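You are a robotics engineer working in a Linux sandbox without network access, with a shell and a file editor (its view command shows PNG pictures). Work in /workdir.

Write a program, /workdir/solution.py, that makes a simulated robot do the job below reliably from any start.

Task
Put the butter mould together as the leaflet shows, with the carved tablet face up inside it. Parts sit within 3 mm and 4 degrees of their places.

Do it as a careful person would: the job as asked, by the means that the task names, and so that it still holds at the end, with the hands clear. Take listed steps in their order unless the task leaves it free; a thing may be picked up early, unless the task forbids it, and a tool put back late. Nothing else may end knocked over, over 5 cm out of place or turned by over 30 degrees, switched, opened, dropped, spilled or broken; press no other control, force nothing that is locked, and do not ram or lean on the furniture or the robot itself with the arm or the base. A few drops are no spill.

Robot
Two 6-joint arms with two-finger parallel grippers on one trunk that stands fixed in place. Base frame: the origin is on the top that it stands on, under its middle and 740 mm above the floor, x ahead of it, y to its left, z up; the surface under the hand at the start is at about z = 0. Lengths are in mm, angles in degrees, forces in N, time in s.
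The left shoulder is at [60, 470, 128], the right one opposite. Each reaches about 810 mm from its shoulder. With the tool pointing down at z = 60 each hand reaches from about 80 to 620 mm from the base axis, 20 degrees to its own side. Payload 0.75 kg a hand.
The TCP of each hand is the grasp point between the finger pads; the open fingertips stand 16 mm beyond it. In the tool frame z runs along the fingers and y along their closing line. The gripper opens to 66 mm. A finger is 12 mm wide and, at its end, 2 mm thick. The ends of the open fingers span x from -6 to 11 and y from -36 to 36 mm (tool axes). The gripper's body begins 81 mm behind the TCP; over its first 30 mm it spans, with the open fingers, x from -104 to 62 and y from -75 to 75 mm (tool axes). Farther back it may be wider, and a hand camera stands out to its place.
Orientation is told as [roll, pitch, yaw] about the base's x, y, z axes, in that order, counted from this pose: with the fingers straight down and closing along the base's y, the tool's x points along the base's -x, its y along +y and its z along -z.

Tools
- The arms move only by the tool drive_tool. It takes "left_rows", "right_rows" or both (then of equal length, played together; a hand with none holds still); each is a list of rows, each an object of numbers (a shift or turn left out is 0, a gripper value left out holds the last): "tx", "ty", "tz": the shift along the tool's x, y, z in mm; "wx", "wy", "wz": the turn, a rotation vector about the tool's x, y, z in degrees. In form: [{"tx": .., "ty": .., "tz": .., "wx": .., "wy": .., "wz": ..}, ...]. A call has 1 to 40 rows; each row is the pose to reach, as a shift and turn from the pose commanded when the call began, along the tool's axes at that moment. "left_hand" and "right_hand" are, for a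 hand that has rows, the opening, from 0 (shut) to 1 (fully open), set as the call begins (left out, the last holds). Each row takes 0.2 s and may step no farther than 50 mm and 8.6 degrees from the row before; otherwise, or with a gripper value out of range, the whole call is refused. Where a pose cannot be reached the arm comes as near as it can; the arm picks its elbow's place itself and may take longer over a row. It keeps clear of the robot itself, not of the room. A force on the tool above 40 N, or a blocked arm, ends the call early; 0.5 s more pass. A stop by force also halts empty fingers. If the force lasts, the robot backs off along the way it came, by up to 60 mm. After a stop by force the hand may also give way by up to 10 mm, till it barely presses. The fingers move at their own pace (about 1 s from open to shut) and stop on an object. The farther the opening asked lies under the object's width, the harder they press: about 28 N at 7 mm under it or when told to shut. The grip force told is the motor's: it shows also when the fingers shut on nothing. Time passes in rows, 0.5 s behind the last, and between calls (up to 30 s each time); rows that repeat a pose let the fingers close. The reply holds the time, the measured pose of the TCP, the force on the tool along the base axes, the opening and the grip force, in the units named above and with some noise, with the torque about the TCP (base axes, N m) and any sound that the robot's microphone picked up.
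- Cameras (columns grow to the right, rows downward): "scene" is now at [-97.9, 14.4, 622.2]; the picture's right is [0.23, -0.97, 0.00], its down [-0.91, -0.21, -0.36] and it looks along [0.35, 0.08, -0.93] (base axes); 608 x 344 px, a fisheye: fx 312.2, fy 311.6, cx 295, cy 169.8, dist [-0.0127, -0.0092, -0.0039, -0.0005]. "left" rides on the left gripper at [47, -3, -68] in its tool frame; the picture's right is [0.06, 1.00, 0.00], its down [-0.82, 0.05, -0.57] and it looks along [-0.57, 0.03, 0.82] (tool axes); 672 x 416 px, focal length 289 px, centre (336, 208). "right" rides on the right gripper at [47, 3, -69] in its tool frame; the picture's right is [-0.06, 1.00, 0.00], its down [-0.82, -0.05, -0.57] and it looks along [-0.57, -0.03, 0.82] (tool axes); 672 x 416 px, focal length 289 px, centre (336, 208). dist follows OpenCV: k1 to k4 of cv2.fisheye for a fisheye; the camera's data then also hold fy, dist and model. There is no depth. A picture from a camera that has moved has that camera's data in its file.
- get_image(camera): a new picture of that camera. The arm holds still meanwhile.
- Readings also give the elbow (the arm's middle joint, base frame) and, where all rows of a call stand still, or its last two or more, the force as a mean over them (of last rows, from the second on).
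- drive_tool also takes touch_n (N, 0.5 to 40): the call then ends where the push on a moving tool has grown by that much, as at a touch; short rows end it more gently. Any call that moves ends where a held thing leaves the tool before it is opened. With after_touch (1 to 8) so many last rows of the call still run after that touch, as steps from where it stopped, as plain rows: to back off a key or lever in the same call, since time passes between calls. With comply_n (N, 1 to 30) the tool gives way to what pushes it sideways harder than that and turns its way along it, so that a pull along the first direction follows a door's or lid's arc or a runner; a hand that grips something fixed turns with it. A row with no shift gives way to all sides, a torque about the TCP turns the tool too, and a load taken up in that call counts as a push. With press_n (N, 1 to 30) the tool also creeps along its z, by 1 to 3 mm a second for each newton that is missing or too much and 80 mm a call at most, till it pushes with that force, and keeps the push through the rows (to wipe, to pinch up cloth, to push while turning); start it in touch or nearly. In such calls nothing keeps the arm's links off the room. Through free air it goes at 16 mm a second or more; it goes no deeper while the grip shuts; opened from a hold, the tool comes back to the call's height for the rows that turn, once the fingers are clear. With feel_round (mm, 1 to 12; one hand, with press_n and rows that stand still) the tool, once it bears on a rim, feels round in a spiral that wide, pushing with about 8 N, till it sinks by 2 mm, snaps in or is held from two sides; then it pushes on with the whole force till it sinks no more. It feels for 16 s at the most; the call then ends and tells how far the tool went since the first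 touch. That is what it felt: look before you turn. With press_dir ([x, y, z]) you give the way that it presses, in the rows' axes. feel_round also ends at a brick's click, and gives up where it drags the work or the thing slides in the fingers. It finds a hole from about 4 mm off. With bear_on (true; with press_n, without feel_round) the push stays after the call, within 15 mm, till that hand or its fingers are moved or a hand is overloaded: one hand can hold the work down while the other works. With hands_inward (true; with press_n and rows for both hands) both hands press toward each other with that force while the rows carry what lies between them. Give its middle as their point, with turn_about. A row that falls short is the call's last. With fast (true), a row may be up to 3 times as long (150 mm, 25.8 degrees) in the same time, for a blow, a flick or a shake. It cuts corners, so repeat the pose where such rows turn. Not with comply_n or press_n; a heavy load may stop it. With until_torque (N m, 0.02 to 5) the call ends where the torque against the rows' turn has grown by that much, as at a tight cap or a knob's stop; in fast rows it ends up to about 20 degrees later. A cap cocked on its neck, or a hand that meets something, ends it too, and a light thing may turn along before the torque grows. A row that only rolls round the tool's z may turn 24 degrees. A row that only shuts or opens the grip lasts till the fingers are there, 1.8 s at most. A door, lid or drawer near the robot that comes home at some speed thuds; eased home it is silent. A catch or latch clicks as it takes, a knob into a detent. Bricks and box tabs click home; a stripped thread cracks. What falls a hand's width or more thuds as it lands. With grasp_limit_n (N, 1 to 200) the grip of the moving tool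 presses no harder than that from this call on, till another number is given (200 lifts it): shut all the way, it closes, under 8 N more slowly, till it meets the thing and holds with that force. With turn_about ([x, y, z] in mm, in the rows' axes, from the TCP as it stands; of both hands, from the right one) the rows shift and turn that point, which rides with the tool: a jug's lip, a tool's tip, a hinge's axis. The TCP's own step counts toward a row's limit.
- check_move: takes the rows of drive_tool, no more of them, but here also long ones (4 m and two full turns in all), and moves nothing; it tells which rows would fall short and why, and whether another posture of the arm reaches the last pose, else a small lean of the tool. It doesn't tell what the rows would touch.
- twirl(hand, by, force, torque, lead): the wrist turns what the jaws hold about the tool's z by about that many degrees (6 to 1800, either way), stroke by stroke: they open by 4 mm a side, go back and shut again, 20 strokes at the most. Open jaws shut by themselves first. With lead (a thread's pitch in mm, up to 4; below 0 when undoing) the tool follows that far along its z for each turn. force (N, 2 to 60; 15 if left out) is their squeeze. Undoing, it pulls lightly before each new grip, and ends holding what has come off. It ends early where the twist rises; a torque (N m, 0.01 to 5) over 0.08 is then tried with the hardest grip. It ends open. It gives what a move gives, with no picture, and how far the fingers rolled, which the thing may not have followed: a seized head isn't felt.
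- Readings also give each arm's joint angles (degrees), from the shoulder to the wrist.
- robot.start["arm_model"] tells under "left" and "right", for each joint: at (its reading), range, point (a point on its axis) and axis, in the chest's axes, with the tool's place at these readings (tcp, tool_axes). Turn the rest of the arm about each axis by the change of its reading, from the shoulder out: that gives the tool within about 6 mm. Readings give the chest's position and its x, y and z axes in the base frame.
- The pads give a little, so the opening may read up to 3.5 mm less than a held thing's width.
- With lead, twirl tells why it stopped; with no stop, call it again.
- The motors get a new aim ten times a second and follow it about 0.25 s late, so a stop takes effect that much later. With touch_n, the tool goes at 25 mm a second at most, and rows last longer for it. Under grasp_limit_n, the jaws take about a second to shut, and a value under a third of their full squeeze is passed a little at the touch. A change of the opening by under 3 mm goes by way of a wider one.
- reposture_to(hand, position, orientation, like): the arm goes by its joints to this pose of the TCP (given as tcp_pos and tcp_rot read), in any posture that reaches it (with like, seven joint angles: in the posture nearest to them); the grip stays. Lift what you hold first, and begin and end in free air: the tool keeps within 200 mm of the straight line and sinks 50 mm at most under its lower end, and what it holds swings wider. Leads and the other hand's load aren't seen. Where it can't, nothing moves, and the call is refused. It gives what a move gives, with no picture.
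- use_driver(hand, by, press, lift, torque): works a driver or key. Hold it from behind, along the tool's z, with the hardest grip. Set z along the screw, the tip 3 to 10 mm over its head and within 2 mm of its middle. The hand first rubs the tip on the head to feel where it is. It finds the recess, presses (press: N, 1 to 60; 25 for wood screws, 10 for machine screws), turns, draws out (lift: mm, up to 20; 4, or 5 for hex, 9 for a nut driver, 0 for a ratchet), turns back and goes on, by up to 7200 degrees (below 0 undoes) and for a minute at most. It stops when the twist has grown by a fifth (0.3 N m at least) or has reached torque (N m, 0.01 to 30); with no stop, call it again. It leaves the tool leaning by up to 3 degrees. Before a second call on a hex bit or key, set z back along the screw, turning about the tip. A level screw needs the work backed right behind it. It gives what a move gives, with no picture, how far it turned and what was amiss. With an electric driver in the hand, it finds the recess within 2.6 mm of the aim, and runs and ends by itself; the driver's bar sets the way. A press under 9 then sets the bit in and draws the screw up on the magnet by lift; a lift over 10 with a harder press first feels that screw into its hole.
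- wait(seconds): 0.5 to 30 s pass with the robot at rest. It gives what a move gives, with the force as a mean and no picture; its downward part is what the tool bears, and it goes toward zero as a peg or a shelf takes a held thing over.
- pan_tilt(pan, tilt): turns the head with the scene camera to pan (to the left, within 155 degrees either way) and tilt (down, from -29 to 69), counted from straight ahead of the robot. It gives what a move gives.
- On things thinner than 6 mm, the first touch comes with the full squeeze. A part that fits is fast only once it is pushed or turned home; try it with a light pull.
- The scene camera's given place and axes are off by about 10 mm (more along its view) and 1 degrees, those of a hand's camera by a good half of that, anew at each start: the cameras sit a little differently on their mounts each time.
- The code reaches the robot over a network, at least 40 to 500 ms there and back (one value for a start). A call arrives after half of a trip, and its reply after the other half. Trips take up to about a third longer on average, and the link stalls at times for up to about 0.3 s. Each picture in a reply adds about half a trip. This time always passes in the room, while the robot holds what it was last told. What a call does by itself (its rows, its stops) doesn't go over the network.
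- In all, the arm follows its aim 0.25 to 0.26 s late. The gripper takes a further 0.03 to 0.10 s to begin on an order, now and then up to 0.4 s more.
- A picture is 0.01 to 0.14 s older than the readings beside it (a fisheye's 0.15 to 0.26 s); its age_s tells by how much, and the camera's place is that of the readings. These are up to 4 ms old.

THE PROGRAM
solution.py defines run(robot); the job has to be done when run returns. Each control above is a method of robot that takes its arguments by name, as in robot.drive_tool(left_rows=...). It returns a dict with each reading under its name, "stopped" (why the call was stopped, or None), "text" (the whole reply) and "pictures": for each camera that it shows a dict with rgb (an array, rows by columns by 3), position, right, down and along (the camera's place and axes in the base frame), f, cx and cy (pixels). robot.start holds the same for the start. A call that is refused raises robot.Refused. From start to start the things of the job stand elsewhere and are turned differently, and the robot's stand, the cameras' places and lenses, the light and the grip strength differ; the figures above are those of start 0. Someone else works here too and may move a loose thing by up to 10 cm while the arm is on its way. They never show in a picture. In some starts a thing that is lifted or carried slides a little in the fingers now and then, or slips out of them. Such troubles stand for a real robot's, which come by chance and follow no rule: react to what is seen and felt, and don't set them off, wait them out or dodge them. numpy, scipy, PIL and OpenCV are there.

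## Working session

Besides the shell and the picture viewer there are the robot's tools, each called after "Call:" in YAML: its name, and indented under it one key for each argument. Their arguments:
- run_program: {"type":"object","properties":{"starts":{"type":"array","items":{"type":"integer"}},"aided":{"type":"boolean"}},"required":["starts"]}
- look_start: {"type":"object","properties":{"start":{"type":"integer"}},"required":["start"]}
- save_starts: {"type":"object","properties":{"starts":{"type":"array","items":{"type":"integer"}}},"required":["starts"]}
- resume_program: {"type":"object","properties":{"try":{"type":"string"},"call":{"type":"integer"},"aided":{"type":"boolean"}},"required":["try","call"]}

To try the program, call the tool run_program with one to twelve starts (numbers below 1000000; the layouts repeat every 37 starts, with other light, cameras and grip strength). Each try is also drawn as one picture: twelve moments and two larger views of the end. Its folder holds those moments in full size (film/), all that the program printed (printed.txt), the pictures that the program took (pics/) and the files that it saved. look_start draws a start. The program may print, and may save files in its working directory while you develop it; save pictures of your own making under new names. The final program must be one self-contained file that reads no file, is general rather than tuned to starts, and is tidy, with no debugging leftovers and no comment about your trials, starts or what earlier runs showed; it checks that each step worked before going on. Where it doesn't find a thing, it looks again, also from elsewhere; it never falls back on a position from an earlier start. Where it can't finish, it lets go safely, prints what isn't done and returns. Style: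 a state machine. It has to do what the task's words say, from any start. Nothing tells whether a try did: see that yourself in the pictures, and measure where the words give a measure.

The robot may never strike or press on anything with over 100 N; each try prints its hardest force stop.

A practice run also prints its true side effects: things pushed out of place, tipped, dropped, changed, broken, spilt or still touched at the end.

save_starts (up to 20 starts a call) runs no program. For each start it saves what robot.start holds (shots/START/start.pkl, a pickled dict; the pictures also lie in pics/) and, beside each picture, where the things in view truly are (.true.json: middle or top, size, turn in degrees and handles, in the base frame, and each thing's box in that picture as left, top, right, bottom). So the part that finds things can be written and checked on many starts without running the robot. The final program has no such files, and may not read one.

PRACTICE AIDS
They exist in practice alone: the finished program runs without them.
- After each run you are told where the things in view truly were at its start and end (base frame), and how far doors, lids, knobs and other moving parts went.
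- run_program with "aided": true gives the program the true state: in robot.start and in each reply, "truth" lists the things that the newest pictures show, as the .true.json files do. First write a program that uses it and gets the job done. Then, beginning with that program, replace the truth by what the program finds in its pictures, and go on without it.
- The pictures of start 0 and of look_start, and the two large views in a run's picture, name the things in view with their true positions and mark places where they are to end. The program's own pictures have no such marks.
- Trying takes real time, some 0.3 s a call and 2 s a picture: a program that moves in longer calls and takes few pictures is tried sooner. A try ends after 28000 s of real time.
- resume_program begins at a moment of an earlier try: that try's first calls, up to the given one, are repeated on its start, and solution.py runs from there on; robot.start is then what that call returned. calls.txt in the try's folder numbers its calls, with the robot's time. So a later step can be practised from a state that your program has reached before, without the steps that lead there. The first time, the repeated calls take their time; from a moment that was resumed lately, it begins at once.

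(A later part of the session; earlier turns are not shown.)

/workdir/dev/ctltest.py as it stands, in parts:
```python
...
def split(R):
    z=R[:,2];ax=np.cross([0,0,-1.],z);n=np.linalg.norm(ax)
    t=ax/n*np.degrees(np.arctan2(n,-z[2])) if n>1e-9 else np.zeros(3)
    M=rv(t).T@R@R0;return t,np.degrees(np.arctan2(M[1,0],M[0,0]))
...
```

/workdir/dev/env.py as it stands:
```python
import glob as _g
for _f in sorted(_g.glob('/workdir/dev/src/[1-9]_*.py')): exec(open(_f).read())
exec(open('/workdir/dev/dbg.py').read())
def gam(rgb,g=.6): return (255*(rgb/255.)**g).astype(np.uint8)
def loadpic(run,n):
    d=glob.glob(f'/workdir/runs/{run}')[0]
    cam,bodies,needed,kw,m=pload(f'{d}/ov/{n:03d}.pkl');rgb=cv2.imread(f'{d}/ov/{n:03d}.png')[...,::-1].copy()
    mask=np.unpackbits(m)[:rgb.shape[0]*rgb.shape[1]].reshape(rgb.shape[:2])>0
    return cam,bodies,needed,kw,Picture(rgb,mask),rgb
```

```bash
cd /workdir; ls -d runs/03*; python3 - <<'E'
import pickle,glob,collections,re
f=glob.glob('runs/033_*/out.pkl')[0];o=pickle.load(open(f,'rb'))
print(len(o))
for k in (0,1,2,3,150):
    print(o[k][:7]);print(o[k][7][:900]);print()
c=collections.Counter()
for r in o:
    for l in r[7].split('\n'): c[re.sub(r'-?\d+(\.\d+)?','#',l)[:200]]+=1
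for k,v in c.most_common(20):print(v,k)
E
cat dev/hook.py | head -120
```

```text
runs/030_start100
runs/030_start101
runs/030_start102
runs/030_start103
runs/030_start104
runs/030_start105
runs/030_start106
runs/030_start107
runs/030_start93
runs/030_start94
runs/030_start98
runs/030_start99
runs/031_start108
runs/031_start109
runs/031_start110
runs/031_start111
runs/031_start112
runs/031_start113
runs/031_start114
runs/031_start115
runs/031_start116
runs/031_start117
runs/031_start118
runs/031_start119
runs/032_start7
runs/033_start10
runs/033_start23
runs/033_start7
440
(1, 66, 56.608342327652394, np.float64(105.96277360870349), 3.373016544882887, np.float64(23.45473956765455), np.float64(9.824874555502394))
left hand would fall short: row 34, 35, 36, 37, 38, 39 (row 34: the arm would meet the robot's body; short by 7.0 mm and 0.0 degrees; no clear posture reaches the last pose from here; it does with the tool turned by [-25.0, 17.0, 5.0] degrees about the base axes)

(1, 66, -79.63327680350122, np.float64(38.450891383446496), 123.84407319520528, np.float64(-3.0195458668693647), np.float64(0.0))
left hand would fall short: row 26, 27, 28, 29, 30, 31, 32, 33, 34, 35, 36, 37, 38, 39 (row 26: the arm would meet the robot's body; short by 6.0 mm and 0.0 degrees; no clear posture reaches the last pose from here)

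(1, 66, -59.08978223515213, np.float64(24.67608582330622), -14.888682510942147, np.float64(2.0464451888237), np.float64(0.0))
left hand would fall short: row 31, 32, 33, 34, 35, 36, 37, 38, 39 (row 31: the arm would meet the robot's body; short by 3.0 mm and 0.0 degrees; no clear posture reaches the last pose from here)

(1, 66, 7.880713436334986, np.float64(4.9806090207316185), -94.82113959237304, np.float64(-15.040699318755708), np.float64(0.0))
left hand would fall short: row 23, 24, 25, 26, 27, 28, 29, 30, 31, 32, 33, 34, 35, 36, 37, 38, 39 (row 23: the arm would meet the robot's body; short by 9.0 mm and 0.0 degrees; no clear posture reaches the last pose from here)

(1, 30, -74.19824535183784, np.float64(96.18183742925022), -80.28558700851208, np.float64(-8.442847192404692), np.float64(0.0))
left hand would fall short: row 34, 35, 36, 37, 38, 39 (row 34: the arm would meet the robot's body; short by 8.0 mm and 0.0 degrees; no clear posture reaches the last pose from here)

89 every row is in reach
21 left hand would fall short: row #, #, #, #, #, #, #, #, #, #, #, #, # (row #: the arm would meet the robot's body; short by # mm and # degrees; no clear posture reaches the last pose from here)
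19 left hand would fall short: row #, #, #, #, #, #, #, #, #, #, #, #, #, # (row #: the arm would meet the robot's body; short by # mm and # degrees; no clear posture reaches the last pose from here)
19 right hand would fall short: row #, #, #, #, #, #, #, #, #, # (row #: the arm would meet the robot's body; short by # mm and # degrees; no clear posture reaches the last pose from here)
17 right hand would fall short: row #, #, #, #, #, #, #, #, #, #, #, #, #, # (row #: the arm would meet the robot's body; short by # mm and # degrees; no clear posture reaches the last pose from here)
16 right hand would fall short: row #, #, #, #, #, #, #, #, #, #, #, # (row #: the arm would meet the robot's body; short by # mm and # degrees; no clear posture reaches the last pose from here)
16 right hand would fall short: row #, #, #, #, #, #, #, #, #, #, # (row #: the arm would meet the robot's body; short by # mm and # degrees; no clear posture reaches the last pose from here)
14 left hand would fall short: row #, #, #, #, #, #, #, #, #, #, #, # (row #: the arm would meet the robot's body; short by # mm and # degrees; no clear posture reaches the last pose from here)
13 left hand would fall short: row #, #, #, #, #, #, #, #, #, #, #, #, #, #, # (row #: the arm would meet the robot's body; short by # mm and # degrees; no clear posture reaches the last pose from here)
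13 right hand would fall short: row #, #, #, #, #, #, #, #, #, #, #, #, #, #, #, #, #, #, #, #, #, #, #, #, #, #, #, #, #, #, #, #, #, #, #, #, #, # (row #: joint # at its end (# is at the shoulder); sho
13 right hand would fall short: row #, #, #, #, #, #, #, # (row #: the arm would meet the robot's body; short by # mm and # degrees; no clear posture reaches the last pose from here)
12 left hand would fall short: row #, #, #, #, #, #, #, #, #, #, #, #, #, #, #, #, #, #, #, #, #, #, #, #, #, #, #, #, #, #, #, #, #, #, #, #, #, # (row #: joint # at its end (# is at the shoulder); shor
12 right hand would fall short: row #, #, #, #, #, #, #, #, #, #, #, #, #, #, #, # (row #: the arm would meet the robot's body; short by # mm and # degrees; no clear posture reaches the last pose from he
12 right hand would fall short: row #, #, #, #, #, #, #, #, #, #, #, #, # (row #: the arm would meet the robot's body; short by # mm and # degrees; no clear posture reaches the last pose from here)
11 left hand would fall short: row #, #, #, #, #, #, #, #, #, # (row #: the arm would meet the robot's body; short by # mm and # degrees; no clear posture reaches the last pose from here)
11 left hand would fall short: row #, #, #, #, #, #, #, #, #, #, # (row #: the arm would meet the robot's body; short by # mm and # degrees; no clear posture reaches the last pose from here)
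11 right hand would fall short: row #, #, #, #, #, #, #, #, # (row #: the arm would meet the robot's body; short by # mm and # degrees; no clear posture reaches the last pose from here)
10 left hand would fall short: row #, #, #, #, #, #, #, #, #, #, #, #, #, #, #, #, # (row #: the arm would meet the robot's body; short by # mm and # degrees; no clear posture reaches the last pose from 
10 right hand would fall short: row #, #, #, #, #, #, #, #, #, #, #, #, #, #, # (row #: the arm would meet the robot's body; short by # mm and # degrees; no clear posture reaches the last pose from here)
9 left hand would fall short: row #, #, #, #, #, #, #, # (row #: the arm would meet the robot's body; short by # mm and # degrees; no clear posture reaches the last pose from here)


# ======== DEV HOOKS (not part of the final program)
exec(open('/workdir/dev/dbg.py').read())
import os,traceback
cv2.setNumThreads(1)
DEV=dict(n=0,job=None,clock=0,truth=None,log=open('dev.txt','w'),rec=[],t0=time.time())
os.makedirs('ov',exist_ok=True);os.makedirs('st',exist_ok=True)
def dlog(*a): print(f"[{DEV['clock']:5.0f}]",*a,file=DEV['log'],flush=True)
class Spy:
    def __init__(s,robot): s._r=robot;s.start=robot.start;s.Refused=robot.Refused;s.calls=0
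    def __getattr__(s,name):
        def call(**kw):
            s.calls+=1;r=getattr(s._r,name)(**kw)
            DEV['clock']=r.get('clock',DEV['clock']);DEV['call']=s.calls
            if r.get('truth'):DEV['truth']=r['truth']
            if r.get('stopped'):dlog('STOPPED',r['stopped'])
            for w in('sound','heard','thud','click'):
                if w in r.get('text',''):dlog('TEXT',[l for l in r['text'].split('\n') if w in l]);break
            if name=='get_image':DEV['rgb']=r['pictures'][kw['camera']]['rgb']
            return r
        return call
def _logged(f,head):
  def g(camera,picture,bodies,*rest,**kw):
    if head and (camera.fisheye is None and DEV.get('inobs') or kw.get('least')==0): return f(camera,picture,bodies,*rest,**kw)
    needed=() if head else rest[0]
    t=time.process_time();n=DEV['n']=DEV['n']+1;rgb=DEV['rgb']
    B=camera.belief;before={b:inv(camera.pose())@b.pose() for b in bodies}
    if DEV.get('keep',True):
        pdump((camera,bodies,needed,kw,np.packbits(picture.mask)),f'ov/{n:03d}.pkl');cv2.imwrite(f'ov/{n:03d}.png',rgb[...,::-1])
    DEV['inobs']=not head;s=f(camera,picture,bodies,*rest,**kw);DEV['inobs']=False
    txt=' '.join(f"{'*'*(b in needed)}{b.kind[:4] if ' ' not in b.kind else b.kind[0]+'h'}:{v.count}/{v.share:.2f}" for b,v in s.items() if v.count)
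    mv=[six(inv(before[b])@inv(camera.pose())@b.pose()).round(1) for b in needed]
    dlog(f'  {"HEAD" if head else "pic"} {n} call {DEV["call"]} ({time.process_time()-t:.1f}s)',txt,*mv)
    cv2.imwrite(f'ov/{n:03d}.jpg',draw(camera,picture,bodies,rgb,text=f"{n} {DEV.get('state')} "+txt)[...,::-1],[1,92])
    return s
  return g
observe=_logged(observe,False);match=_logged(match,True)
_read=Arm.read
def read(self,reply):
    _read(self,reply);self.force=np.array(reply[self.side+'_ft_force'])
Arm.read=read
_play=Arm.play
def play(self,commands,opening=None,push=None):
    q0=self.linkage.joints
    try:_play(self,commands,opening,push)
    finally:
        DEV['rec'].append(dict(side=self.side,state=DEV.get('state'),q0=q0,cmd=np.array(commands),aim=self.aim,q=self.linkage.joints,trend=self.trend.copy(),bias=self.bias.copy(),force=self.force,held=self.held and self.held.kind,width=self.opening,clock=DEV['clock']))
        j=DEV['job']
        if DEV.get('state') in('aim','enter','seat','lift_out') and self.held: dlog(f'    n{len(commands)} P{push} miss',j.miss().round(1),'F',self.force.round(),'dq',(self.aim-self.linkage.joints).round(2),'w',self.opening)
Arm.play=play
def _wrap(name):
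    f=getattr(Job,name)
    def g(self,*a):
        DEV['state']=name;p=self.plan
        if name!='recover':pdump(self,f'st/{DEV["call"]}_{name}.pkl')
        dlog(name.upper(),f'call {DEV["call"]}',*([p.arm.side,p.part.kind,'w',p.arm.opening] if p and name not in('choose','survey','search','finish') else []),*([repr(a[1])] if name=='recover' else []))
        if name=='recover':print(f"{DEV['clock']:.0f}s",a[0].name,p and p.part.kind,str(a[1])[:70])
        if name=='lift_out':print(f"{DEV['clock']:.0f}s",'lift out',p.part.kind)
        r=f(self,*a);p=self.plan
        if name in('choose','inspect') and p: dlog(f'  plan {p.arm.side} {p.part.kind} cost {p.cost:.1f} grasp',six(p.grasp@DOWN).round(),'at',p.part.pose()[:3,3].round(),'seat',six(p.seat).round())
        if name=='seat': dlog('  RESULT',p.part.kind,r.name,'looks',DEV['touch'],'true',tmiss(self),self.miss().round(1),'hand',six(p.part.value@p.grasp).round(1))
        if name=='aim': DEV['touch']=0;dlog('  AIMED',p.part.kind,self.corner,tmiss(self))
        if name=='carry' and p: dlog('  in hand',six(p.part.value@p.grasp).round(1),'errors',p.arm.linkage.errors.value.round(1))
        if name=='prepare': dlog('  mounts',*[a.camera.value[:3,3].round(1) for a in self.arms])
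        return r
    setattr(Job,name,g)
for _n in [s.name.lower() for s in State if hasattr(Job,s.name.lower())]+['recover']:_wrap(_n)
def tmiss(job):
    part=job.plan.part;tr=DEV['truth'] or []
    b=[t for t in tr if t['name']=='butter mould base'];c=[t for t in tr if NAMES[t['name']]==part.kind]
    if not b or not c:return None
    t=min(c,key=lambda t:norm(np.subtract(t['centre'],part.pose()[:3,3])))
    T=truth_pose(b[0]);T=T if T[:3,0]@job.scene.base.pose()[:3,0]>0 else T@HALF_TURN
    h=dict(tablet=9,side=32,end=28,clamp=23,rammer=32,base=0)[part.kind];F=T@job.plan.seat
    tr=apply(inv(F),t['centre'])-[0,0,h];be=apply(inv(job.scene.base.pose()@job.plan.seat)@part.pose(),[0,0,h])-[0,0,h]
    return f"{tr.round(1)} tilt {t['tilt']} err {(be-tr).round(1)}"
_view=Job.view
def view(self,enough):
    _view(self,enough);p=self.plan
    if DEV['state']=='check' and p.parent is not None: dlog('  SEATED',p.part.kind,six(inv(p.seat)@p.part.value).round(1),'true',tmiss(self),'others',np.round([distance(s,o.value) for o,s in self.placed.items()],1))
Job.view=view
_touch=Job.look_in_touch
def touch(self):
    _touch(self);DEV['touch']=DEV.get('touch',0)+1;dlog('   touch',self.miss().round(1),self.heights().round(1),'true',tmiss(self))
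Job.look_in_touch=touch
def run(robot):
    try:
        if 'RESUME' in globals():
            RESUME=globals()['RESUME']
            if isinstance(RESUME,dict):RESUME=RESUME[min(RESUME,key=lambda t:abs(t-robot.start['clock']))]
            spy=Spy(robot);f=RESUME.split('/')[-1][:-4].split('_',1);spy.calls=DEV['call']=int(f[0])
            job=DEV['job']=pload('/workdir/runs/'+RESUME,spy)
            if 'experiment' in globals(): experiment(job)
            else: job.run(State[f[1].upper()])
        else: job=DEV['job']=Job(Spy(robot));job.run()
    except Exception: dlog(traceback.format_exc());print(traceback.format_exc()[-600:])
    pickle.dump(DEV['rec'],open('rec.pkl','wb'));print(f"cpu {time.process_time():.0f} real {time.time()-DEV['t0']:.0f}")

_place=Scene.place
def place(self,camera,picture,thing,poses,least):
    DEV['merits']=[];r=_place(self,camera,picture,thing,poses,least)
    if camera.fisheye is None:
        c=apply(thing.pose(),thing.shape.bounds.mean(0));tr=[t for t in DEV['truth'] or [] if NAMES[t['name']]==thing.kind]
        t=min(tr,key=lambda t:norm(c-t['centre'])) if tr else None
        dlog('  PLACE',thing.kind,r,'merits',np.round(DEV['merits'],2),'centre',c.round(),'up',thing.pose()[2,:3].round(2),thing.lie,'true',t and (t['centre'],t['tilt']))
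    return r
_pooled=pooled
def pooled(s,t):
    r=_pooled(s,t);DEV.setdefault('merits',[]).append(r.share);return r
_locate=Relief.locate
def locate(self,box,obstacles):
    t=time.process_time();T=_locate(self,box,obstacles);dlog('  LOCATE',len(self.points),None if T is None else (apply(T,box.mean(0)).round(),T[2,:3].round(2)),f'{time.process_time()-t:.1f}s')
    c=DEV['rgb']//2;px=np.clip(self.camera.project(self.points).astype(int),0,[671,415])
    if len(px):c[px[:,1],px[:,0]]=cv2.applyColorMap(np.clip((self.points[:,2:]+10)*2.5,0,255).astype(np.uint8),cv2.COLORMAP_TURBO)[:,0,::-1]
    if T is not None:
        q=self.camera.project(apply(T,corners_of(box))).astype(int)
        for i,j in itertools.combinations(range(8),2):
            if i^j in(1,2,4):cv2.line(c,tuple(map(int,q[i])),tuple(map(int,q[j])),(255,255,255),1)
    cv2.imwrite(f'ov/{DEV["n"]:03d}_relief.jpg',c[...,::-1]);return T
```

```bash
cd /workdir; ls runs/031_start118; head -c 600 runs/031_start118/calls.txt; echo; grep -c "reach" runs/031_start*/calls.txt; cat dev/dry.py | head -80
```

```text
calls.txt
dev.txt
film
film.png
ov
pics
printed.txt
rec.pkl
solution.py
st
1 1.4 s pan_tilt
2 1.7 s get_image
3 3.0 s reposture_to
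4 4.0 s reposture_to
5 4.3 s get_image
6 13.1 s drive_tool
7 14.3 s drive_tool
8 15.4 s drive_tool
9 15.7 s get_image
10 17.9 s drive_tool
11 19.0 s drive_tool
12 19.2 s get_image
13 22.5 s drive_tool
14 23.7 s drive_tool
15 24.8 s drive_tool
16 25.1 s get_image
17 27.4 s drive_tool
18 28.5 s drive_tool
19 28.9 s get_image
20 29.4 s get_image
21 38.1 s drive_tool
22 38.5 s get_image
23 40.8 s drive_tool
24 44.6 s drive_tool
25 44.9 s get_image
26 47.2 s drive_tool
27 48.5 s drive_tool
28 49.5 s drive_tool
29 52.2 s drive_tool
30 57.5 s dr
runs/031_start108/calls.txt:0
runs/031_start109/calls.txt:0
runs/031_start110/calls.txt:0
runs/031_start111/calls.txt:0
runs/031_start112/calls.txt:0
runs/031_start113/calls.txt:0
runs/031_start114/calls.txt:0
runs/031_start115/calls.txt:0
runs/031_start116/calls.txt:0
runs/031_start117/calls.txt:0
runs/031_start118/calls.txt:0
runs/031_start119/calls.txt:0
# kinematic dry run of the state machine: python3 dev/dry.py FROM TO [moves]
exec(open('/workdir/dev/env.py').read())
cv2.setNumThreads(1)
import traceback
np.set_printoptions(precision=0)
class R:
    class Refused(Exception):pass
LOG=[];J=[None]
def play(self,commands,opening=None,push=None):
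    j=J[0]
    if opening is not None: self.opening=(grip_of(j.plan.part) if j.state!='take_over' else GRIPS[j.plan.part.kind]).width-1 if opening==0 else opening
    for q in commands:
        if ((q<JOINT_RANGE[0]-4)|(q>JOINT_RANGE[1]+4)).any(): LOG.append(f'JOINT {j.state} {q}');break
    self.linkage.joints=self.aim
    if push is not None and self.held is not None and 1:
        h=j.miss()[2]
        if j.state!='enter': self.linkage.joints=self.joints_for(raised(self.pose(),-h))
    self.command=self.reading=self.shoulder@forward(self.linkage.joints)[0]
Arm.play=play;Arm.anchor=lambda s:None
_follow=Arm.follow
def follow(self,poses,**kw):
    j=J[0]
    ob=j.scene.obstacles(without=j.plan and j.plan.part)
    g=gaps(poses,hand_boxes(self.opening),ob).min()
    g2=gaps(poses,hand_boxes(self.opening),placed_boxes(self.partner.pose(),hand_boxes(self.partner.opening))).min()
    if g2<5:LOG.append(f'HANDS {j.state} {g2:.0f}')
    if g<-1:LOG.append(f'TOUCH {j.state} {j.plan.part.kind} {g:.0f}')
    if j.state in('enter','seat') and max(self.stretch(p) for p in poses)>LONGEST_REACH-.01:LOG.append(f'FAR {j.state} {j.plan.part.kind}')
    _follow(self,poses,**kw)
Arm.follow=lambda s,poses,shake=False,opening=None,push=None:follow(s,poses,shake=shake,opening=opening,push=push)
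def look(self,*needed):
    for t in needed:
        n=self.would_see(self.pose(),t)
        if n<25: raise Missing(f'the {t.kind} shows only {n}')
        if n<45:LOG.append(f'few {J[0].state} {t.kind} {n}')
        t.grooves=1
Arm.look=look;Scene.place=lambda *a:True;Scene.survey=lambda s:None
def look_for(self,thing):
    o=lookouts(self.scene,self.arms,thing.pose()[:2,3]);LOG.append(f'lookouts {len(o)}');arm,poses=o[0];arm.partner.park();arm.scan(poses);self.scene.lost.discard(thing)
Job.look_for=look_for
def one(seed,moves,drops=0):
    rng=np.random.default_rng(seed)
    j=J[0]=pload(sorted(glob.glob('/workdir/runs/020_start27/st/*_choose.pkl'),key=lambda p:int(p.split('/')[-1].split('_')[0]))[0],R())
    LOG.clear()
    for a in j.arms:a.picture=Picture(np.zeros((416,672,3),np.uint8));a.aim=a.linkage.joints
    tr=json.load(open(f'/workdir/shots/{seed%37}/pics/000_scene.true.json'))['things'];used=set()
    for t in tr:
        k=NAMES[t['name']];T=truth_pose(t);T[2,3]=0
        if k=='leaflet':
            T=T if T[0,0]>0 else T@HALF_TURN;j.scene.leaflet.value=T@motion(x=-96)
        elif k not in('side','end'):
            b=[b for b in j.scene.all(k) if b not in used][0];used.add(b);b.value=T
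    assert len(used)==7
    for k,(kind,seats) in RACKS.items():
        for b,s in zip(j.scene.all(kind),seats):b.value=s@(HALF_TURN if rng.random()<.5 else np.eye(4))
    when=set(rng.integers(0,9,moves).tolist());fall=set(rng.integers(1,7,drops).tolist());state=State.CHOOSE;costs=[];n=0
    while state is not State.DONE:
        j.state=state.name.lower()
        if state is State.INSPECT:
            n+=1
            if n-1 in when:
                b=j.plan.part
                while b.parent is not None:b=b.parent
                for _ in range(100):
                    a=rng.uniform(0,360);T=motion(*rng.uniform(40,100)*np.array([np.cos(a),np.sin(a)]))@b.value@motion(rz=rng.uniform(-20,20))
                    if gaps([T],b.shape.hulls,j.scene.obstacles(beside=b))[0]>8 and T[0,3]>-40:
                        b.value=T;LOG.append(f'moved {b.kind}');state=State.CHOOSE;break
                if state is State.CHOOSE:continue
        if state is State.CARRY and len(j.placed) in fall:
            fall.discard(len(j.placed));b=j.plan.part;u=rng.random();c=u*b.pose()[:2,3]+(1-u)*j.scene.base.pose()[:2,3];b.lie=[*FLAT,*FLAT,UPRIGHT,*ON_END][rng.integers(5+2*(b.kind!='side'))];j.scene.strays.add(b)
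            for _ in range(300):
                T=planar(*c+rng.normal(0,30+_/3,2),rng.uniform(0,360))@b.rest()
                if gaps([T],b.shape.hulls,j.scene.obstacles(without=b))[0]>3:break
            j.plan.arm.held=None;j.plan.arm.opening=0;b.attach(None,T,(1,1,.2,.1,.1,1));j.plan.arm.set_fingers(0);LOG.append(f'DROP {b.kind} {b.lie} {six(b.footprint())[[0,1,5]].round()} gap {gaps([T],b.shape.hulls,j.scene.obstacles(without=b))[0]:.0f}');j.scene.lost.add(b);state=State.RETREAT;continue
        if state is State.DRAG:costs.append(f'D{j.plan.cost:.0f}')
        if state is State.GRASP:costs.append(f"{j.plan.part.kind[0]}{'T'*(j.plan.parent is None)}{j.plan.cost:.0f}")
        try: state=getattr(j,j.state)()
        except Trouble as t: LOG.append(f'TROUBLE {j.state} {t}');state=j.recover(state,t)
        if state is State.FINISH:break
    print(seed,'OK' if not j.left_to_do() else 'FAIL',' '.join(costs),'|','; '.join(f'{k}'+(f' x{v}' if v>1 else '') for k,v in Counter(LOG).items())[:400],flush=True)
```

```bash
cd /workdir; cat dev/lg.sh; for s in 115 116; do echo == $s; cat runs/031_start$s/printed.txt | cut -c1-170 | head -40; done
```

```text
#!/bin/bash
# lg.sh RUN START FROM TO [p: with pictures] [n: with moves]
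awk -v a=${3:-0} -v b=${4:-99999} '{t=substr($0,2,5)+0; if($0!~/^\[/ || (t>=a&&t<=b)) print}' /workdir/runs/$1_start$2/dev.txt | { [[ $5 == *n* ]] && cat || grep -v "^\[ *[0-9]*\]     n"; } | { [[ $5 == *p* ]] && cat || grep -v "  pic \|  HEAD "; } | sed 's/  */ /g' | cut -c1-${W:-230}
== 115
256s CARRY end the end slipped from the fingers
265s DROPPED end from 115: [346, 202, 28] tilt 180 z [0, 56] lost 1
422s CARRY end the end slipped from the fingers
431s DROPPED end from 116: [298, 31, 55] tilt 180 z [27, 83] lost 1
623s INSPECT end there is no way to lift the end
659s DRAG end the end is not where it was seen
776s DRAG end the end is not where it was seen
985s CHECK end the side does not sit right
1030s CHECK side the side does not sit right
1076s CHECK side the side does not sit right
1162s lift out side
1229s lift out side
1288s lift out side
1353s lift out side
1455s AIM side the side is not where it was seen
1465s CHOOSE side the side is not where it was seen
1474s CARRY side the base is not where it was seen
1483s CHOOSE side the side is not where it was seen
1483s CHOOSE side the side is not where it was seen
1483s CHOOSE side the side is not where it was seen
Not in place: side, end, clamp, clamp, rammer (the side is not where it was seen).
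cpu 332 real 3274
== 116
55s CARRY tablet the tablet slipped from the fingers
64s DROPPED tablet from 81: [255, -120, 9] tilt 0 z [0, 18] lost 1
318s CARRY end the end slipped from the fingers
327s DROPPED end from 95: [342, 219, 40] tilt 14 z [6, 75] lost 1
492s CHECK end the side does not sit right
779s CARRY rammer the rammer slipped from the fingers
787s DROPPED rammer from 122: [397, -213, 32] tilt 0 z [0, 64] lost 1
888s CHECK rammer the rammer does not sit right
923s lift out rammer
930s CARRY rammer the rammer is not where it was seen
940s CHOOSE rammer the rammer is not where it was seen
940s CHOOSE rammer the rammer is not where it was seen
940s CHOOSE rammer the rammer is not where it was seen
940s CHOOSE rammer the rammer is not where it was seen
940s CHOOSE rammer the rammer is not where it was seen
Not in place: rammer (the rammer is not where it was seen).
cpu 148 real 2103
```

```bash
cd /workdir; W=190 dev/lg.sh 031 115 420 1000 | grep -v "touch\|in hand" | head -90
```

```text
[ 421] DROP end 30 31 [415. 53. 116.]
[ 422] RECOVER call 220 left end w 0.0 Trouble('the end slipped from the fingers')
[ 422] RETREAT call 220 left end w 0.0
[ 427] SURVEY call 223
[ 431] DROPPED end from 116: [298.0, 31.0, 55.0] tilt 180 z [27.0, 83.0] lost 1
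[ 431] SEARCH call 225
[ 441] LOCATE 43049 (array([412., 41., 91.]), array([-0.65, -0.25, -0.72])) 3.2s
[ 441] PLACE end False merits [0.56 0.54 0.47 0.45] centre [415. 54. 143.] up [-0.03 -0.02 1. ] (0, 90) true ([403.0, 37.0, 91.0], 49)
[ 462] LOCATE 7393 (array([192., 738., 81.]), array([ 0.96, -0.21, 0.17])) 3.2s
[ 475] LOCATE 8077 (array([128., 515., 17.]), array([ 0.09, 0.99, -0.1 ])) 3.1s
[ 495] LOCATE 11691 (array([131., 508., 17.]), array([-0.2 , -0.97, 0.1 ])) 3.2s
[ 495] PLACE end False merits [0.03 0.04 0.04 0.04] centre [415. 54. 143.] up [-0.03 -0.02 1. ] (-90, 0) true ([403.0, 37.0, 91.0], 49)
[ 508] LOCATE 15217 (array([-103., 510., 30.]), array([ 0.12, 0.39, -0.91])) 3.2s
[ 531] LOCATE 12917 (array([ 66., 544., 21.]), array([-0.05, -0.94, -0.34])) 3.1s
[ 554] LOCATE 16794 (array([-103., 513., 31.]), array([-0.05, -0.33, -0.94])) 2.7s
[ 577] LOCATE 11472 (array([-100., 516., 35.]), array([ 0.98, -0.16, -0.12])) 3.0s
[ 577] PLACE end False merits [0.15 0.13 0.13 0.1 ] centre [415. 54. 143.] up [-0.03 -0.02 1. ] (0, 0) true ([403.0, 37.0, 91.0], 49)
[ 604] LOCATE 41744 (array([412., 40., 90.]), array([-0.64, 0.28, 0.71])) 2.5s
[ 604] PLACE end True merits [0.81 0.74 0.61 0.59] centre [412. 40. 90.] up [-0.64 0.28 0.71] (0, 0) true ([403.0, 37.0, 91.0], 49)
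[ 614] CHOOSE call 296
[ 614] plan right end cost 7.4 grasp [ -5. 0. 45. 0. -16. 0.] at [417. 60. 70.] seat [140. 0. 0. 0. 0. 90.]
[ 614] INSPECT call 296 right end w 15.4
[ 623] PLACE end True merits [0.94 0.93 0.96 0.95] centre [410. 38. 90.] up [-0.67 -0.33 0.67] (0, 0) true ([403.0, 37.0, 91.0], 49)
[ 623] RECOVER call 299 right end w 65.6 Trouble('there is no way to lift the end')
[ 623] RETREAT call 299 right end w 65.6
[ 632] SURVEY call 302
[ 636] CHOOSE call 304
[ 636] plan left end cost 6.1 grasp [ -5. 0. 45. 0. -25. 0.] at [418. 19. 71.] seat [ 54. 0. 27. 0. 0. -90.]
[ 636] INSPECT call 304 left end w 65.9
[ 646] PLACE end True merits [0.86 0.85 0.86 0.87] centre [410. 39. 90.] up [ 0.64 -0.34 0.69] (0, 0) true ([403.0, 37.0, 91.0], 49)
[ 646] plan left end cost 20.2 grasp [ 21. -9. 48. -49. 39. -108.] at [415. 58. 71.] seat [475. 58. 71. 22. -51. 95.]
[ 646] DRAG call 307 left end w 65.9
[ 659] RECOVER call 310 left end w 11.6 Missing('the end is not where it was seen')
[ 659] RETREAT call 310 left end w 11.6
[ 665] SURVEY call 313
[ 669] SEARCH call 315
[ 679] LOCATE 42297 (array([409., 39., 87.]), array([-0.45, -0.76, -0.47])) 2.4s
[ 679] PLACE end True merits [0.88 0.87 0.75 0.76] centre [409. 39. 87.] up [-0.45 0.76 0.47] (90, 0) true ([400.0, 37.0, 90.0], 64)
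[ 690] CHOOSE call 324
[ 690] plan left end cost 39.7 grasp [-11. 16. 39. -57. -13. 63.] at [422. 59. 77.] seat [452. 59. 77. 66. -3. -58.]
[ 690] INSPECT call 324 left end w 65.7
[ 694] PLACE end True merits [0.91 0.9 0.9 0.91] centre [408. 38. 89.] up [-0.44 0.77 0.45] (90, 0) true ([400.0, 37.0, 90.0], 64)
[ 694] plan left end cost 39.7 grasp [-11. 16. 39. -58. -12. 63.] at [422. 59. 76.] seat [452. 59. 76. 66. -3. -57.]
[ 694] DRAG call 327 left end w 65.7
[ 715] SURVEY call 336
[ 719] SEARCH call 338
[ 730] LOCATE 49554 (array([340., 65., 48.]), array([-0.64, -0.76, 0.11])) 2.2s
[ 742] LOCATE 47017 (array([409., 36., 89.]), array([-0.5 , 0.64, 0.59])) 2.3s
[ 754] LOCATE 44600 (array([408., 39., 89.]), array([-0.58, 0.63, -0.51])) 2.4s
[ 754] PLACE end True merits [0.92 0.91 0.84 0.85] centre [408. 39. 89.] up [-0.58 -0.63 0.51] (-90, 0) true ([402.0, 36.0, 90.0], 56)
[ 764] CHOOSE call 361
[ 764] plan left end cost 42.7 grasp [ -13. -14. 43. 49. 2. -103.] at [423. 21. 75.] seat [452. 13. 75. -61. 2. 73.]
[ 764] INSPECT call 361 left end w 65.9
[ 769] PLACE end True merits [0.79 0.76 0.8 0.79] centre [409. 39. 90.] up [-0.54 0.62 0.57] (90, 0) true ([402.0, 36.0, 90.0], 56)
[ 769] plan left end cost 21.3 grasp [-14. 14. 42. -49. -25. 63.] at [419. 59. 77.] seat [479. 59. 77. 58. 7. -63.]
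[ 769] DRAG call 364 left end w 65.9
[ 776] RECOVER call 367 left end w 12.5 Missing('the end is not where it was seen')
[ 776] RETREAT call 367 left end w 12.5
[ 782] SURVEY call 370
[ 787] SEARCH call 372
[ 797] LOCATE 44732 (array([404., 38., 89.]), array([-0.03, -1. , -0.03])) 2.4s
[ 797] PLACE end True merits [0.92 0.92 0.72 0.71] centre [404. 38. 89.] up [ 0.03 -1. 0.03] (-90, 0) true ([397.0, 36.0, 89.0], 89)
[ 808] CHOOSE call 381
[ 808] plan left end cost 5.9 grasp [ -0. -13. 11. 69. 69. -69.] at [423. 58. 88.] seat [ 160. -30. 155. 0. 69. -166.]
[ 808] INSPECT call 381 left end w 66.1
[ 812] PLACE end True merits [0.86 0.86 0.58 0.58] centre [405. 37. 88.] up [-0. -1. 0.02] (-90, 0) true ([397.0, 36.0, 89.0], 89)
[ 812] plan left end cost 6.5 grasp [ -0. -13. 11. 69. 69. -69.] at [423. 58. 87.] seat [ 160. -30. 155. 0. 69. -166.]
[ 812] GRASP call 384 left end w 66.1
[ 837] TAKE left end miss [ -0. -10.6 -1.6 0.4 0. 0.4] w 60.7 F [ 2. -3. 8.]
[ 839] OFFER call 394 left end w 60.7
[ 844] TAKE_OVER call 397 left end w 60.7
[ 869] TAKE right end miss [ 0.9 -1.2 -0.6 0.1 0.4 0. ] w 9.5 F [-1. -6. 0.]
[ 879] CARRY call 413 right end w 9.5
[ 886] SET_DOWN call 415 right end w 9.0
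[ 894] RELEASE call 419 right end w 9.0
[ 898] CHECK call 422 right end w 35.9
[ 900] SURVEY call 424
[ 905] CHOOSE call 426
[ 905] plan left end cost 1.5 grasp [ 5. -0. 45. 25. -0. 178.] at [139. 24. -0.] seat [54. 0. 27. 0. 0. 90.]
[ 905] INSPECT call 426 left end w 65.9
[ 910] plan left end cost 1.5 grasp [ 5. -0. 45. 25. -0. 178.] at [139. 23. 0.] seat [54. 0. 27. 0. 0. 90.]
[ 910] GRASP call 428 left end w 65.9
[ 922] TAKE left end miss [-1.2 1.1 -0. 0.1 -0.2 0. ] w 9.2 F [ 0. -1. 4.]
[ 923] CARRY call 435 left end w 9.2
[ 927] AIM call 437 left end w 9.2
[ 931] AIMED end (1, 1) [-0.7 2. 64. ] tilt 13 err [-0.6 0.2 -0.1]
[ 931] ENTER call 439 left end w 9.2
[ 946] SEAT call 444 left end w 9.2
[ 974] RESULT end RELEASE looks 4 true [ 0. -3.1 20. ] tilt 2 err [ 0.9 0.3 -0.2] [ 0.8 -3.4 19.8 -0.5 -0.2 0.2] hand [ 1.3 -0.1 -2.5 0. 2.2 -0.1]
[ 974] RELEASE call 457 left end w 9.2
```

```bash
cd /workdir; W=200 dev/lg.sh 031 116 318 560 | head -70
```

```text
[ 318] RECOVER call 166 left end w 0.0 Trouble('the end slipped from the fingers')
[ 318] RETREAT call 166 left end w 0.0
[ 323] SURVEY call 169
[ 327] DROPPED end from 95: [342.0, 219.0, 40.0] tilt 14 z [6.0, 75.0] lost 1
[ 327] SEARCH call 171
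[ 336] LOCATE 42093 (array([339., 221., 40.]), array([-0.25, -0.03, -0.97])) 2.9s
[ 336] PLACE end True merits [0.97 0.96 0.98 0.98] centre [339. 221. 40.] up [-0.97 -0.03 0.25] (0, 90) true ([342.0, 219.0, 40.0], 14)
[ 346] CHOOSE call 180
[ 346] plan left end cost 0.6 grasp [ -34. 0. 11. 127. -0. -127.] at [345. 195. 34.] seat [300. -80. 155. 35. 35. -85.]
[ 346] INSPECT call 180 left end w 66.3
[ 350] PLACE end True merits [0.92 0.93 0.91 0.91] centre [339. 221. 39.] up [0.98 0.02 0.19] (0, -90) true ([342.0, 219.0, 40.0], 14)
[ 350] plan left end cost 0.6 grasp [34. 0. 11. 0. 90. 0.] at [346. 195. 34.] seat [300. -80. 155. 35. -35. 85.]
[ 350] GRASP call 183 left end w 66.3
[ 367] TAKE left end miss [ 0.1 0.9 -0.8 -0. 0.1 0. ] w 9.0 F [ 1. -2. 6.]
[ 369] OFFER call 192 left end w 9.0
[ 378] TAKE_OVER call 196 left end w 9.0
[ 397] TAKE right end miss [-0.8 1.4 -0.2 -0.1 -0.2 -0.2] w 9.1 F [-1. 1. 1.]
[ 408] CARRY call 209 right end w 9.1
[ 414] in hand [ 0.4 0. 0.2 0. -0.6 0. ] errors [ 1.1 0.8 -0.3 -2.4 0. -0.9]
[ 414] SET_DOWN call 211 right end w 9.1
[ 422] RELEASE call 215 right end w 9.1
[ 426] CHECK call 218 right end w 35.8
[ 428] SURVEY call 220
[ 433] CHOOSE call 222
[ 433] plan left end cost 0.3 grasp [-4. 0. 44. 0. 0. 0.] at [317. 301. 6.] seat [ 54. 0. 27. 0. 0. -90.]
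[ 433] INSPECT call 222 left end w 35.6
[ 438] plan left end cost 0.3 grasp [-4. 0. 44. 0. 0. 0.] at [317. 301. 6.] seat [ 54. 0. 27. 0. 0. -90.]
[ 438] GRASP call 224 left end w 65.7
[ 450] TAKE left end miss [-1.5 -1. -0.6 -0.2 -0.4 -0.1] w 8.8 F [-0. -0. 5.]
[ 452] CARRY call 231 left end w 8.8
[ 456] in hand [ 1.2 -0.1 0.3 -0.4 -0.2 0.1] errors [ 0. 0. -0.5 0.9 2.2 3. ]
[ 456] AIM call 233 left end w 8.8
[ 460] AIMED end (-1, -1) [-2.2 -1.8 63. ] tilt 11 err [ 0.4 0.3 -0.7]
[ 460] ENTER call 235 left end w 8.8
[ 475] touch [-3.1 0. 24.4 0.2 0. 0.6] [24.4 24.4 24.3 24.4] true [-2.5 -0.5 25. ] tilt 0 err [-0.3 0.5 -0.6]
[ 475] SEAT call 240 left end w 8.8
[ 480] touch [ 1.3 0.2 -0.2 0. 0.5 0.4] [ 0.1 0.1 -0.5 -0.5] true [1.7 0.4 0. ] tilt 1 err [ 0.1 0.1 -0.2]
[ 480] RESULT end RELEASE looks 2 true [1.7 0.4 0. ] tilt 1 err [ 0.1 0.1 -0.2] [ 1.3 0.2 -0.2 0. 0.5 0.4] hand [ 1.4 -0.2 -0. -0.7 -0. -0.4]
[ 480] RELEASE call 243 left end w 8.8
[ 487] CHECK call 246 left end w 35.9
[ 492] SEATED end [ 0.5 0.7 -0.6 0.3 0.5 0.6] true [1.7 0.4 0. ] tilt 0 err [-0.9 0.2 -0.6] others [ 0.8 0.8 10.5]
[ 492] RECOVER call 252 left end w 65.8 Trouble('the side does not sit right')
[ 492] RETREAT call 252 left end w 65.8
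[ 497] SURVEY call 255
[ 501] CHOOSE call 257
[ 501] plan right side cost 1.5 grasp [-20. 0. 52. 0. -8. 0.] at [231. -23. 19.] seat [ 0. -33. 19. 0. 0. 0.]
[ 501] INSPECT call 257 right side w 66.0
[ 506] plan right side cost 1.5 grasp [-20. 0. 52. 0. -8. 0.] at [231. -23. 19.] seat [ 0. -33. 19. 0. 0. 0.]
[ 506] GRASP call 259 right side w 66.0
[ 518] TAKE right side miss [ 0.7 -0.4 1.3 0.3 0.2 0. ] w 13.2 F [ 0. -2. 4.]
[ 518] SEAT call 265 right side w 13.2
[ 522] touch [ 0.2 0. 0.1 -0.3 0.2 0. ] [ 0.5 0.4 -0.2 -0.3] true [-0.2 0.6 0. ] tilt 0 err [ 0.5 -0.3 0.1]
[ 522] RESULT side RELEASE looks 3 true [-0.2 0.6 0. ] tilt 0 err [ 0.5 -0.3 0.1] [ 0.2 0. 0.1 -0.3 0.2 0. ] hand [-0.4 0.1 -2. 0.6 0.4 -0.1]
[ 522] RELEASE call 268 right side w 13.2
[ 528] CHECK call 271 right side w 40.3
[ 530] SEATED side [ 0.4 0.1 0.3 -0.1 0.1 0.1] true [-0.2 0.6 0. ] tilt 0 err [ 0.6 -0.4 0.3] others [0.6 0.8 1.4]
[ 530] SURVEY call 273
[ 535] CHOOSE call 275
[ 535] plan left end cost 0.9 grasp [ 5. -0. 44. 13. -0. 180.] at [100. 83. 0.] seat [-54. 0. 27. 0. 0. 90.]
[ 535] INSPECT call 275 left end w 65.8
[ 540] plan left end cost 2.0 grasp [ 5. -0. 44. 13. -0. 180.] at [101. 77. 0.] seat [-54. 0. 27. 0. 0. 90.]
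[ 540] GRASP call 277 left end w 65.8
[ 553] TAKE left end miss [-0.9 1.2 -0.6 -0.1 -0.2 0.1] w 9.0 F [0. 1. 7.]
[ 555] CARRY call 284 left end w 9.0
[ 558] in hand [-0.2 -0.2 -2.1 -0.7 1.3 -0.8] errors [-0. 0. -0.5 0.9 2.2 3. ]
[ 558] AIM call 286 left end w 9.0
```

```bash
cd /workdir; W=190 dev/lg.sh 031 115 930 1490 | grep -v "in hand\|SURVEY\|RETREAT\|CHOOSE\|\] AIM \|ENTER\|\] SEAT \|RELEASE call\|GRASP call\|INSPECT call" | head -60
```

```text
[ 931] AIMED end (1, 1) [-0.7 2. 64. ] tilt 13 err [-0.6 0.2 -0.1]
[ 946] touch [ 0.4 -2.8 24.3 0.2 -0.1 0.2] [24.2 24.2 24.3 24.4] true [ 1.1 -2.1 24. ] tilt 1 err [-0.5 -0.4 0.3]
[ 950] touch [ 0.8 -2.8 23.8 -0.5 0.3 0.1] [24. 23.9 23.7 23.6] true [ 1.1 -2.1 24. ] tilt 2 err [ 0.1 -0.1 -0.2]
[ 962] touch [ 0.9 -2.9 21.7 -0.4 -0.1 0.1] [21.7 21.6 21.8 21.7] true [ 0.1 -2.1 22. ] tilt 2 err [ 1. -0.3 -0.3]
[ 974] touch [ 0.8 -3.4 19.8 -0.5 -0.2 0.2] [19.8 19.7 19.9 19.9] true [ 0. -3.1 20. ] tilt 2 err [ 0.9 0.3 -0.2]
[ 974] RESULT end RELEASE looks 4 true [ 0. -3.1 20. ] tilt 2 err [ 0.9 0.3 -0.2] [ 0.8 -3.4 19.8 -0.5 -0.2 0.2] hand [ 1.3 -0.1 -2.5 0. 2.2 -0.1]
[ 980] CHECK call 460 left end w 35.9
[ 985] SEATED end [ 1. -2.6 20.5 -0.7 2. -0.2] true [ 1.1 -2.1 21. ] tilt 3 err [ 0.9 -0.1 -0.5] others [ 1.1 14. 15.1 1.7]
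[ 985] RECOVER call 466 left end w 65.5 Trouble('the side does not sit right')
[ 994] plan left side cost 0.7 grasp [ 10. -0. 52. 13. -0. 180.] at [357. 67. 20.] seat [ 0. 33. 19. 0. 0. 180.]
[ 999] plan left side cost 0.7 grasp [ 10. -0. 52. 13. -0. 180.] at [357. 67. 20.] seat [ 0. 33. 19. 0. 0. 180.]
[ 1011] TAKE left side miss [-0.2 -1.7 -1.6 0.2 0.1 0.1] w 13.2 F [-0. 1. 4.]
[ 1015] touch [-0.1 -4.1 -0.9 1.1 0.2 0.1] [-0.6 -0.4 -1.4 -1.1] true [ 0.2 -2.1 1. ] tilt 5 err [-0.1 -2.7 -1.9]
[ 1015] RESULT side RELEASE looks 5 true [ 0.2 -2.1 1. ] tilt 5 err [-0.1 -2.7 -1.9] [-0.1 -4.1 -0.9 1.1 0.2 0.1] hand [ 0.9 1.5 1.2 1.3 -0.1 0.2]
[ 1022] CHECK call 485 left side w 39.9
[ 1030] SEATED side [ 1.1 -0.8 0.9 7. -0.3 0.3] true [ 0.1 -3.1 1. ] tilt 7 err [ 0.8 -1.7 -0.3] others [1.3 1. ]
[ 1030] RECOVER call 491 left side w 66.0 Trouble('the side does not sit right')
[ 1040] plan left side cost 0.7 grasp [ 10. -0. 52. 13. -0. 180.] at [356. 67. 20.] seat [ 0. 33. 19. 0. 0. 180.]
[ 1045] plan left side cost 0.7 grasp [ 10. -0. 52. 13. -0. 180.] at [357. 67. 20.] seat [ 0. 33. 19. 0. 0. 180.]
[ 1057] TAKE left side miss [-0.5 -1. -1.8 -0. -0.1 0.2] w 13.0 F [1. 0. 7.]
[ 1061] touch [-0.5 -1.6 -0.1 3.5 0.2 0.1] [-0.2 0.7 -0.8 0.1] true [ 0.1 -3.1 0. ] tilt 5 err [-0.6 -0.5 -0.1]
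[ 1061] RESULT side RELEASE looks 6 true [ 0.1 -3.1 0. ] tilt 5 err [-0.6 -0.5 -0.1] [-0.5 -1.6 -0.1 3.5 0.2 0.1] hand [ 0.2 1. 1.6 3.4 0.4 -0.2]
[ 1068] CHECK call 510 left side w 39.8
[ 1076] SEATED side [-0.4 -1. 0.4 7.3 0. 0. ] true [ 0.1 -4.1 1. ] tilt 8 err [-0.4 -1.1 -0.9] others [1.8 1.2]
[ 1076] RECOVER call 516 left side w 66.2 Trouble('the side does not sit right')
[ 1084] plan left side cost 0.7 grasp [ 10. -0. 52. 13. -0. 180.] at [358. 67. 19.] seat [ 0. 33. 19. 0. 0. 180.]
[ 1089] plan left side cost 0.7 grasp [ 10. -0. 52. 13. -0. 180.] at [358. 67. 20.] seat [ 0. 33. 19. 0. 0. 180.]
[ 1101] TAKE left side miss [ 0.3 -1.3 -0.4 0.1 -0.1 0. ] w 13.2 F [-0. 2. 7.]
[ 1103] CARRY call 530 left side w 13.2
[ 1133] AIMED side (1, 1) [-3.6 2.1 30. ] tilt 6 err [ 1.3 -0.8 -0.9]
[ 1149] touch [-0.5 -5.4 7.5 -0.2 -0.2 3.3] [7.3 7.2 7.9 7.8] true [ 1.3 -7. 8. ] tilt 1 err [-1.9 1.8 -0.5]
[ 1162] touch [ -0.6 -11.9 7.4 -0.8 -0.2 1.8] [7.2 7. 7.8 7.6] true [ 0. -8. 8.] tilt 1 err [-0.7 -3.5 -0.6]
[ 1162] RESULT side LIFT_OUT looks 2 true [ 0. -8. 8.] tilt 1 err [-0.7 -3.5 -0.6] [ -0.6 -11.9 7.4 -0.8 -0.2 1.8] hand [-1.1 -0.4 0.1 -1.1 6.2 -1.1]
[ 1162] LIFT_OUT call 552 left side w 13.3
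[ 1169] CARRY call 554 left side w 13.2
[ 1199] AIMED side (-1, 1) [ 1. 1. 28.] tilt 7 err [-1. 3. -0.9]
[ 1217] touch [ 1.6 -7.8 7. -0.1 -0.1 2.2] [6.8 6.7 7.2 7.2] true [ 0.1 -7. 8. ] tilt 1 err [ 1.5 -0.6 -1. ]
[ 1229] touch [ 3.9 -6.3 6.8 0.6 -0.1 3. ] [6.5 6.7 6.9 7.1] true [ 2.9 -6.9 8. ] tilt 1 err [ 0.9 0.3 -1.2]
[ 1229] RESULT side LIFT_OUT looks 2 true [ 2.9 -6.9 8. ] tilt 1 err [ 0.9 0.3 -1.2] [ 3.9 -6.3 6.8 0.6 -0.1 3. ] hand [-0.5 -0.5 -0.8 -2. 2.8 -1.4]
[ 1229] LIFT_OUT call 577 left side w 13.6
[ 1234] CARRY call 578 left side w 13.5
[ 1260] AIMED side (1, 1) [-3.3 2.4 26. ] tilt 5 err [ 4.5 -0. -0.1]
[ 1276] touch [-0.3 4.5 16.7 0. 1.9 -1.1] [19.7 19.7 13.7 13.7] true [-1.1 0.6 16. ] tilt 2 err [1.8 3.8 0.7]
[ 1288] touch [-0.3 0.9 16.7 0.3 1.9 2.6] [19.8 19.9 13.6 13.7] true [-0.6 -3.3 16. ] tilt 2 err [1.4 4.1 0.7]
[ 1288] RESULT side LIFT_OUT looks 2 true [-0.6 -3.3 16. ] tilt 2 err [1.4 4.1 0.7] [-0.3 0.9 16.7 0.3 1.9 2.6] hand [-0.8 -0.2 -1. -0.3 5.7 -0.1]
[ 1288] LIFT_OUT call 600 left side w 13.5
[ 1294] CARRY call 601 left side w 13.5
[ 1323] AIMED side (-1, 1) [ 0.8 1.9 31. ] tilt 6 err [ 1.1 -0.7 -0.4]
[ 1339] touch [-1.1 2.7 14. 0.1 3.3 2. ] [19.1 19.2 8.7 8.8] true [-0.2 1.7 14. ] tilt 3 err [ 0.9 0.9 -0.1]
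[ 1353] touch [-3.2 -0. 13.8 0.9 3.4 -1.9] [19.2 19.4 8.2 8.4] true [-0.9 -0.4 14. ] tilt 4 err [-0.3 -0.2 -0.2]
[ 1353] RESULT side LIFT_OUT looks 2 true [-0.9 -0.4 14. ] tilt 4 err [-0.3 -0.2 -0.2] [-3.2 -0. 13.8 0.9 3.4 -1.9] hand [ 0.7 -0.2 -1.5 -0.1 -1.3 -0.4]
[ 1353] LIFT_OUT call 623 left side w 13.5
[ 1356] CARRY call 624 left side w 13.5
[ 1363] SET_DOWN call 626 left side w 13.5
[ 1374] CHECK call 633 left side w 40.1
[ 1381] plan right side cost 3.0 grasp [-20. 0. 53. 0. -16. 0.] at [367. -26. 21.] seat [ 0. -33. 19. 0. 0. 0.]
[ 1386] plan right side cost 3.0 grasp [-20. 0. 53. 0. -16. 0.] at [367. -26. 21.] seat [ 0. -33. 19. 0. 0. 0.]
[ 1405] TAKE right side miss [ 1.9 -1.1 3.4 0.1 0.2 0.1] w 13.2 F [ 0. -1. 4.]
[ 1408] touch [-0.4 0.9 -0.3 0.6 -0.4 0.1] [-1. -0.8 0.3 0.4] true [ 0.1 -0.2 0. ] tilt 0 err [-0.7 0.8 -0.3]
[ 1408] RESULT side RELEASE looks 3 true [ 0.1 -0.2 0. ] tilt 0 err [-0.7 0.8 -0.3] [-0.4 0.9 -0.3 0.6 -0.4 0.1] hand [-1.2 0.1 -4. -0.2 -0.4 0.1]
```

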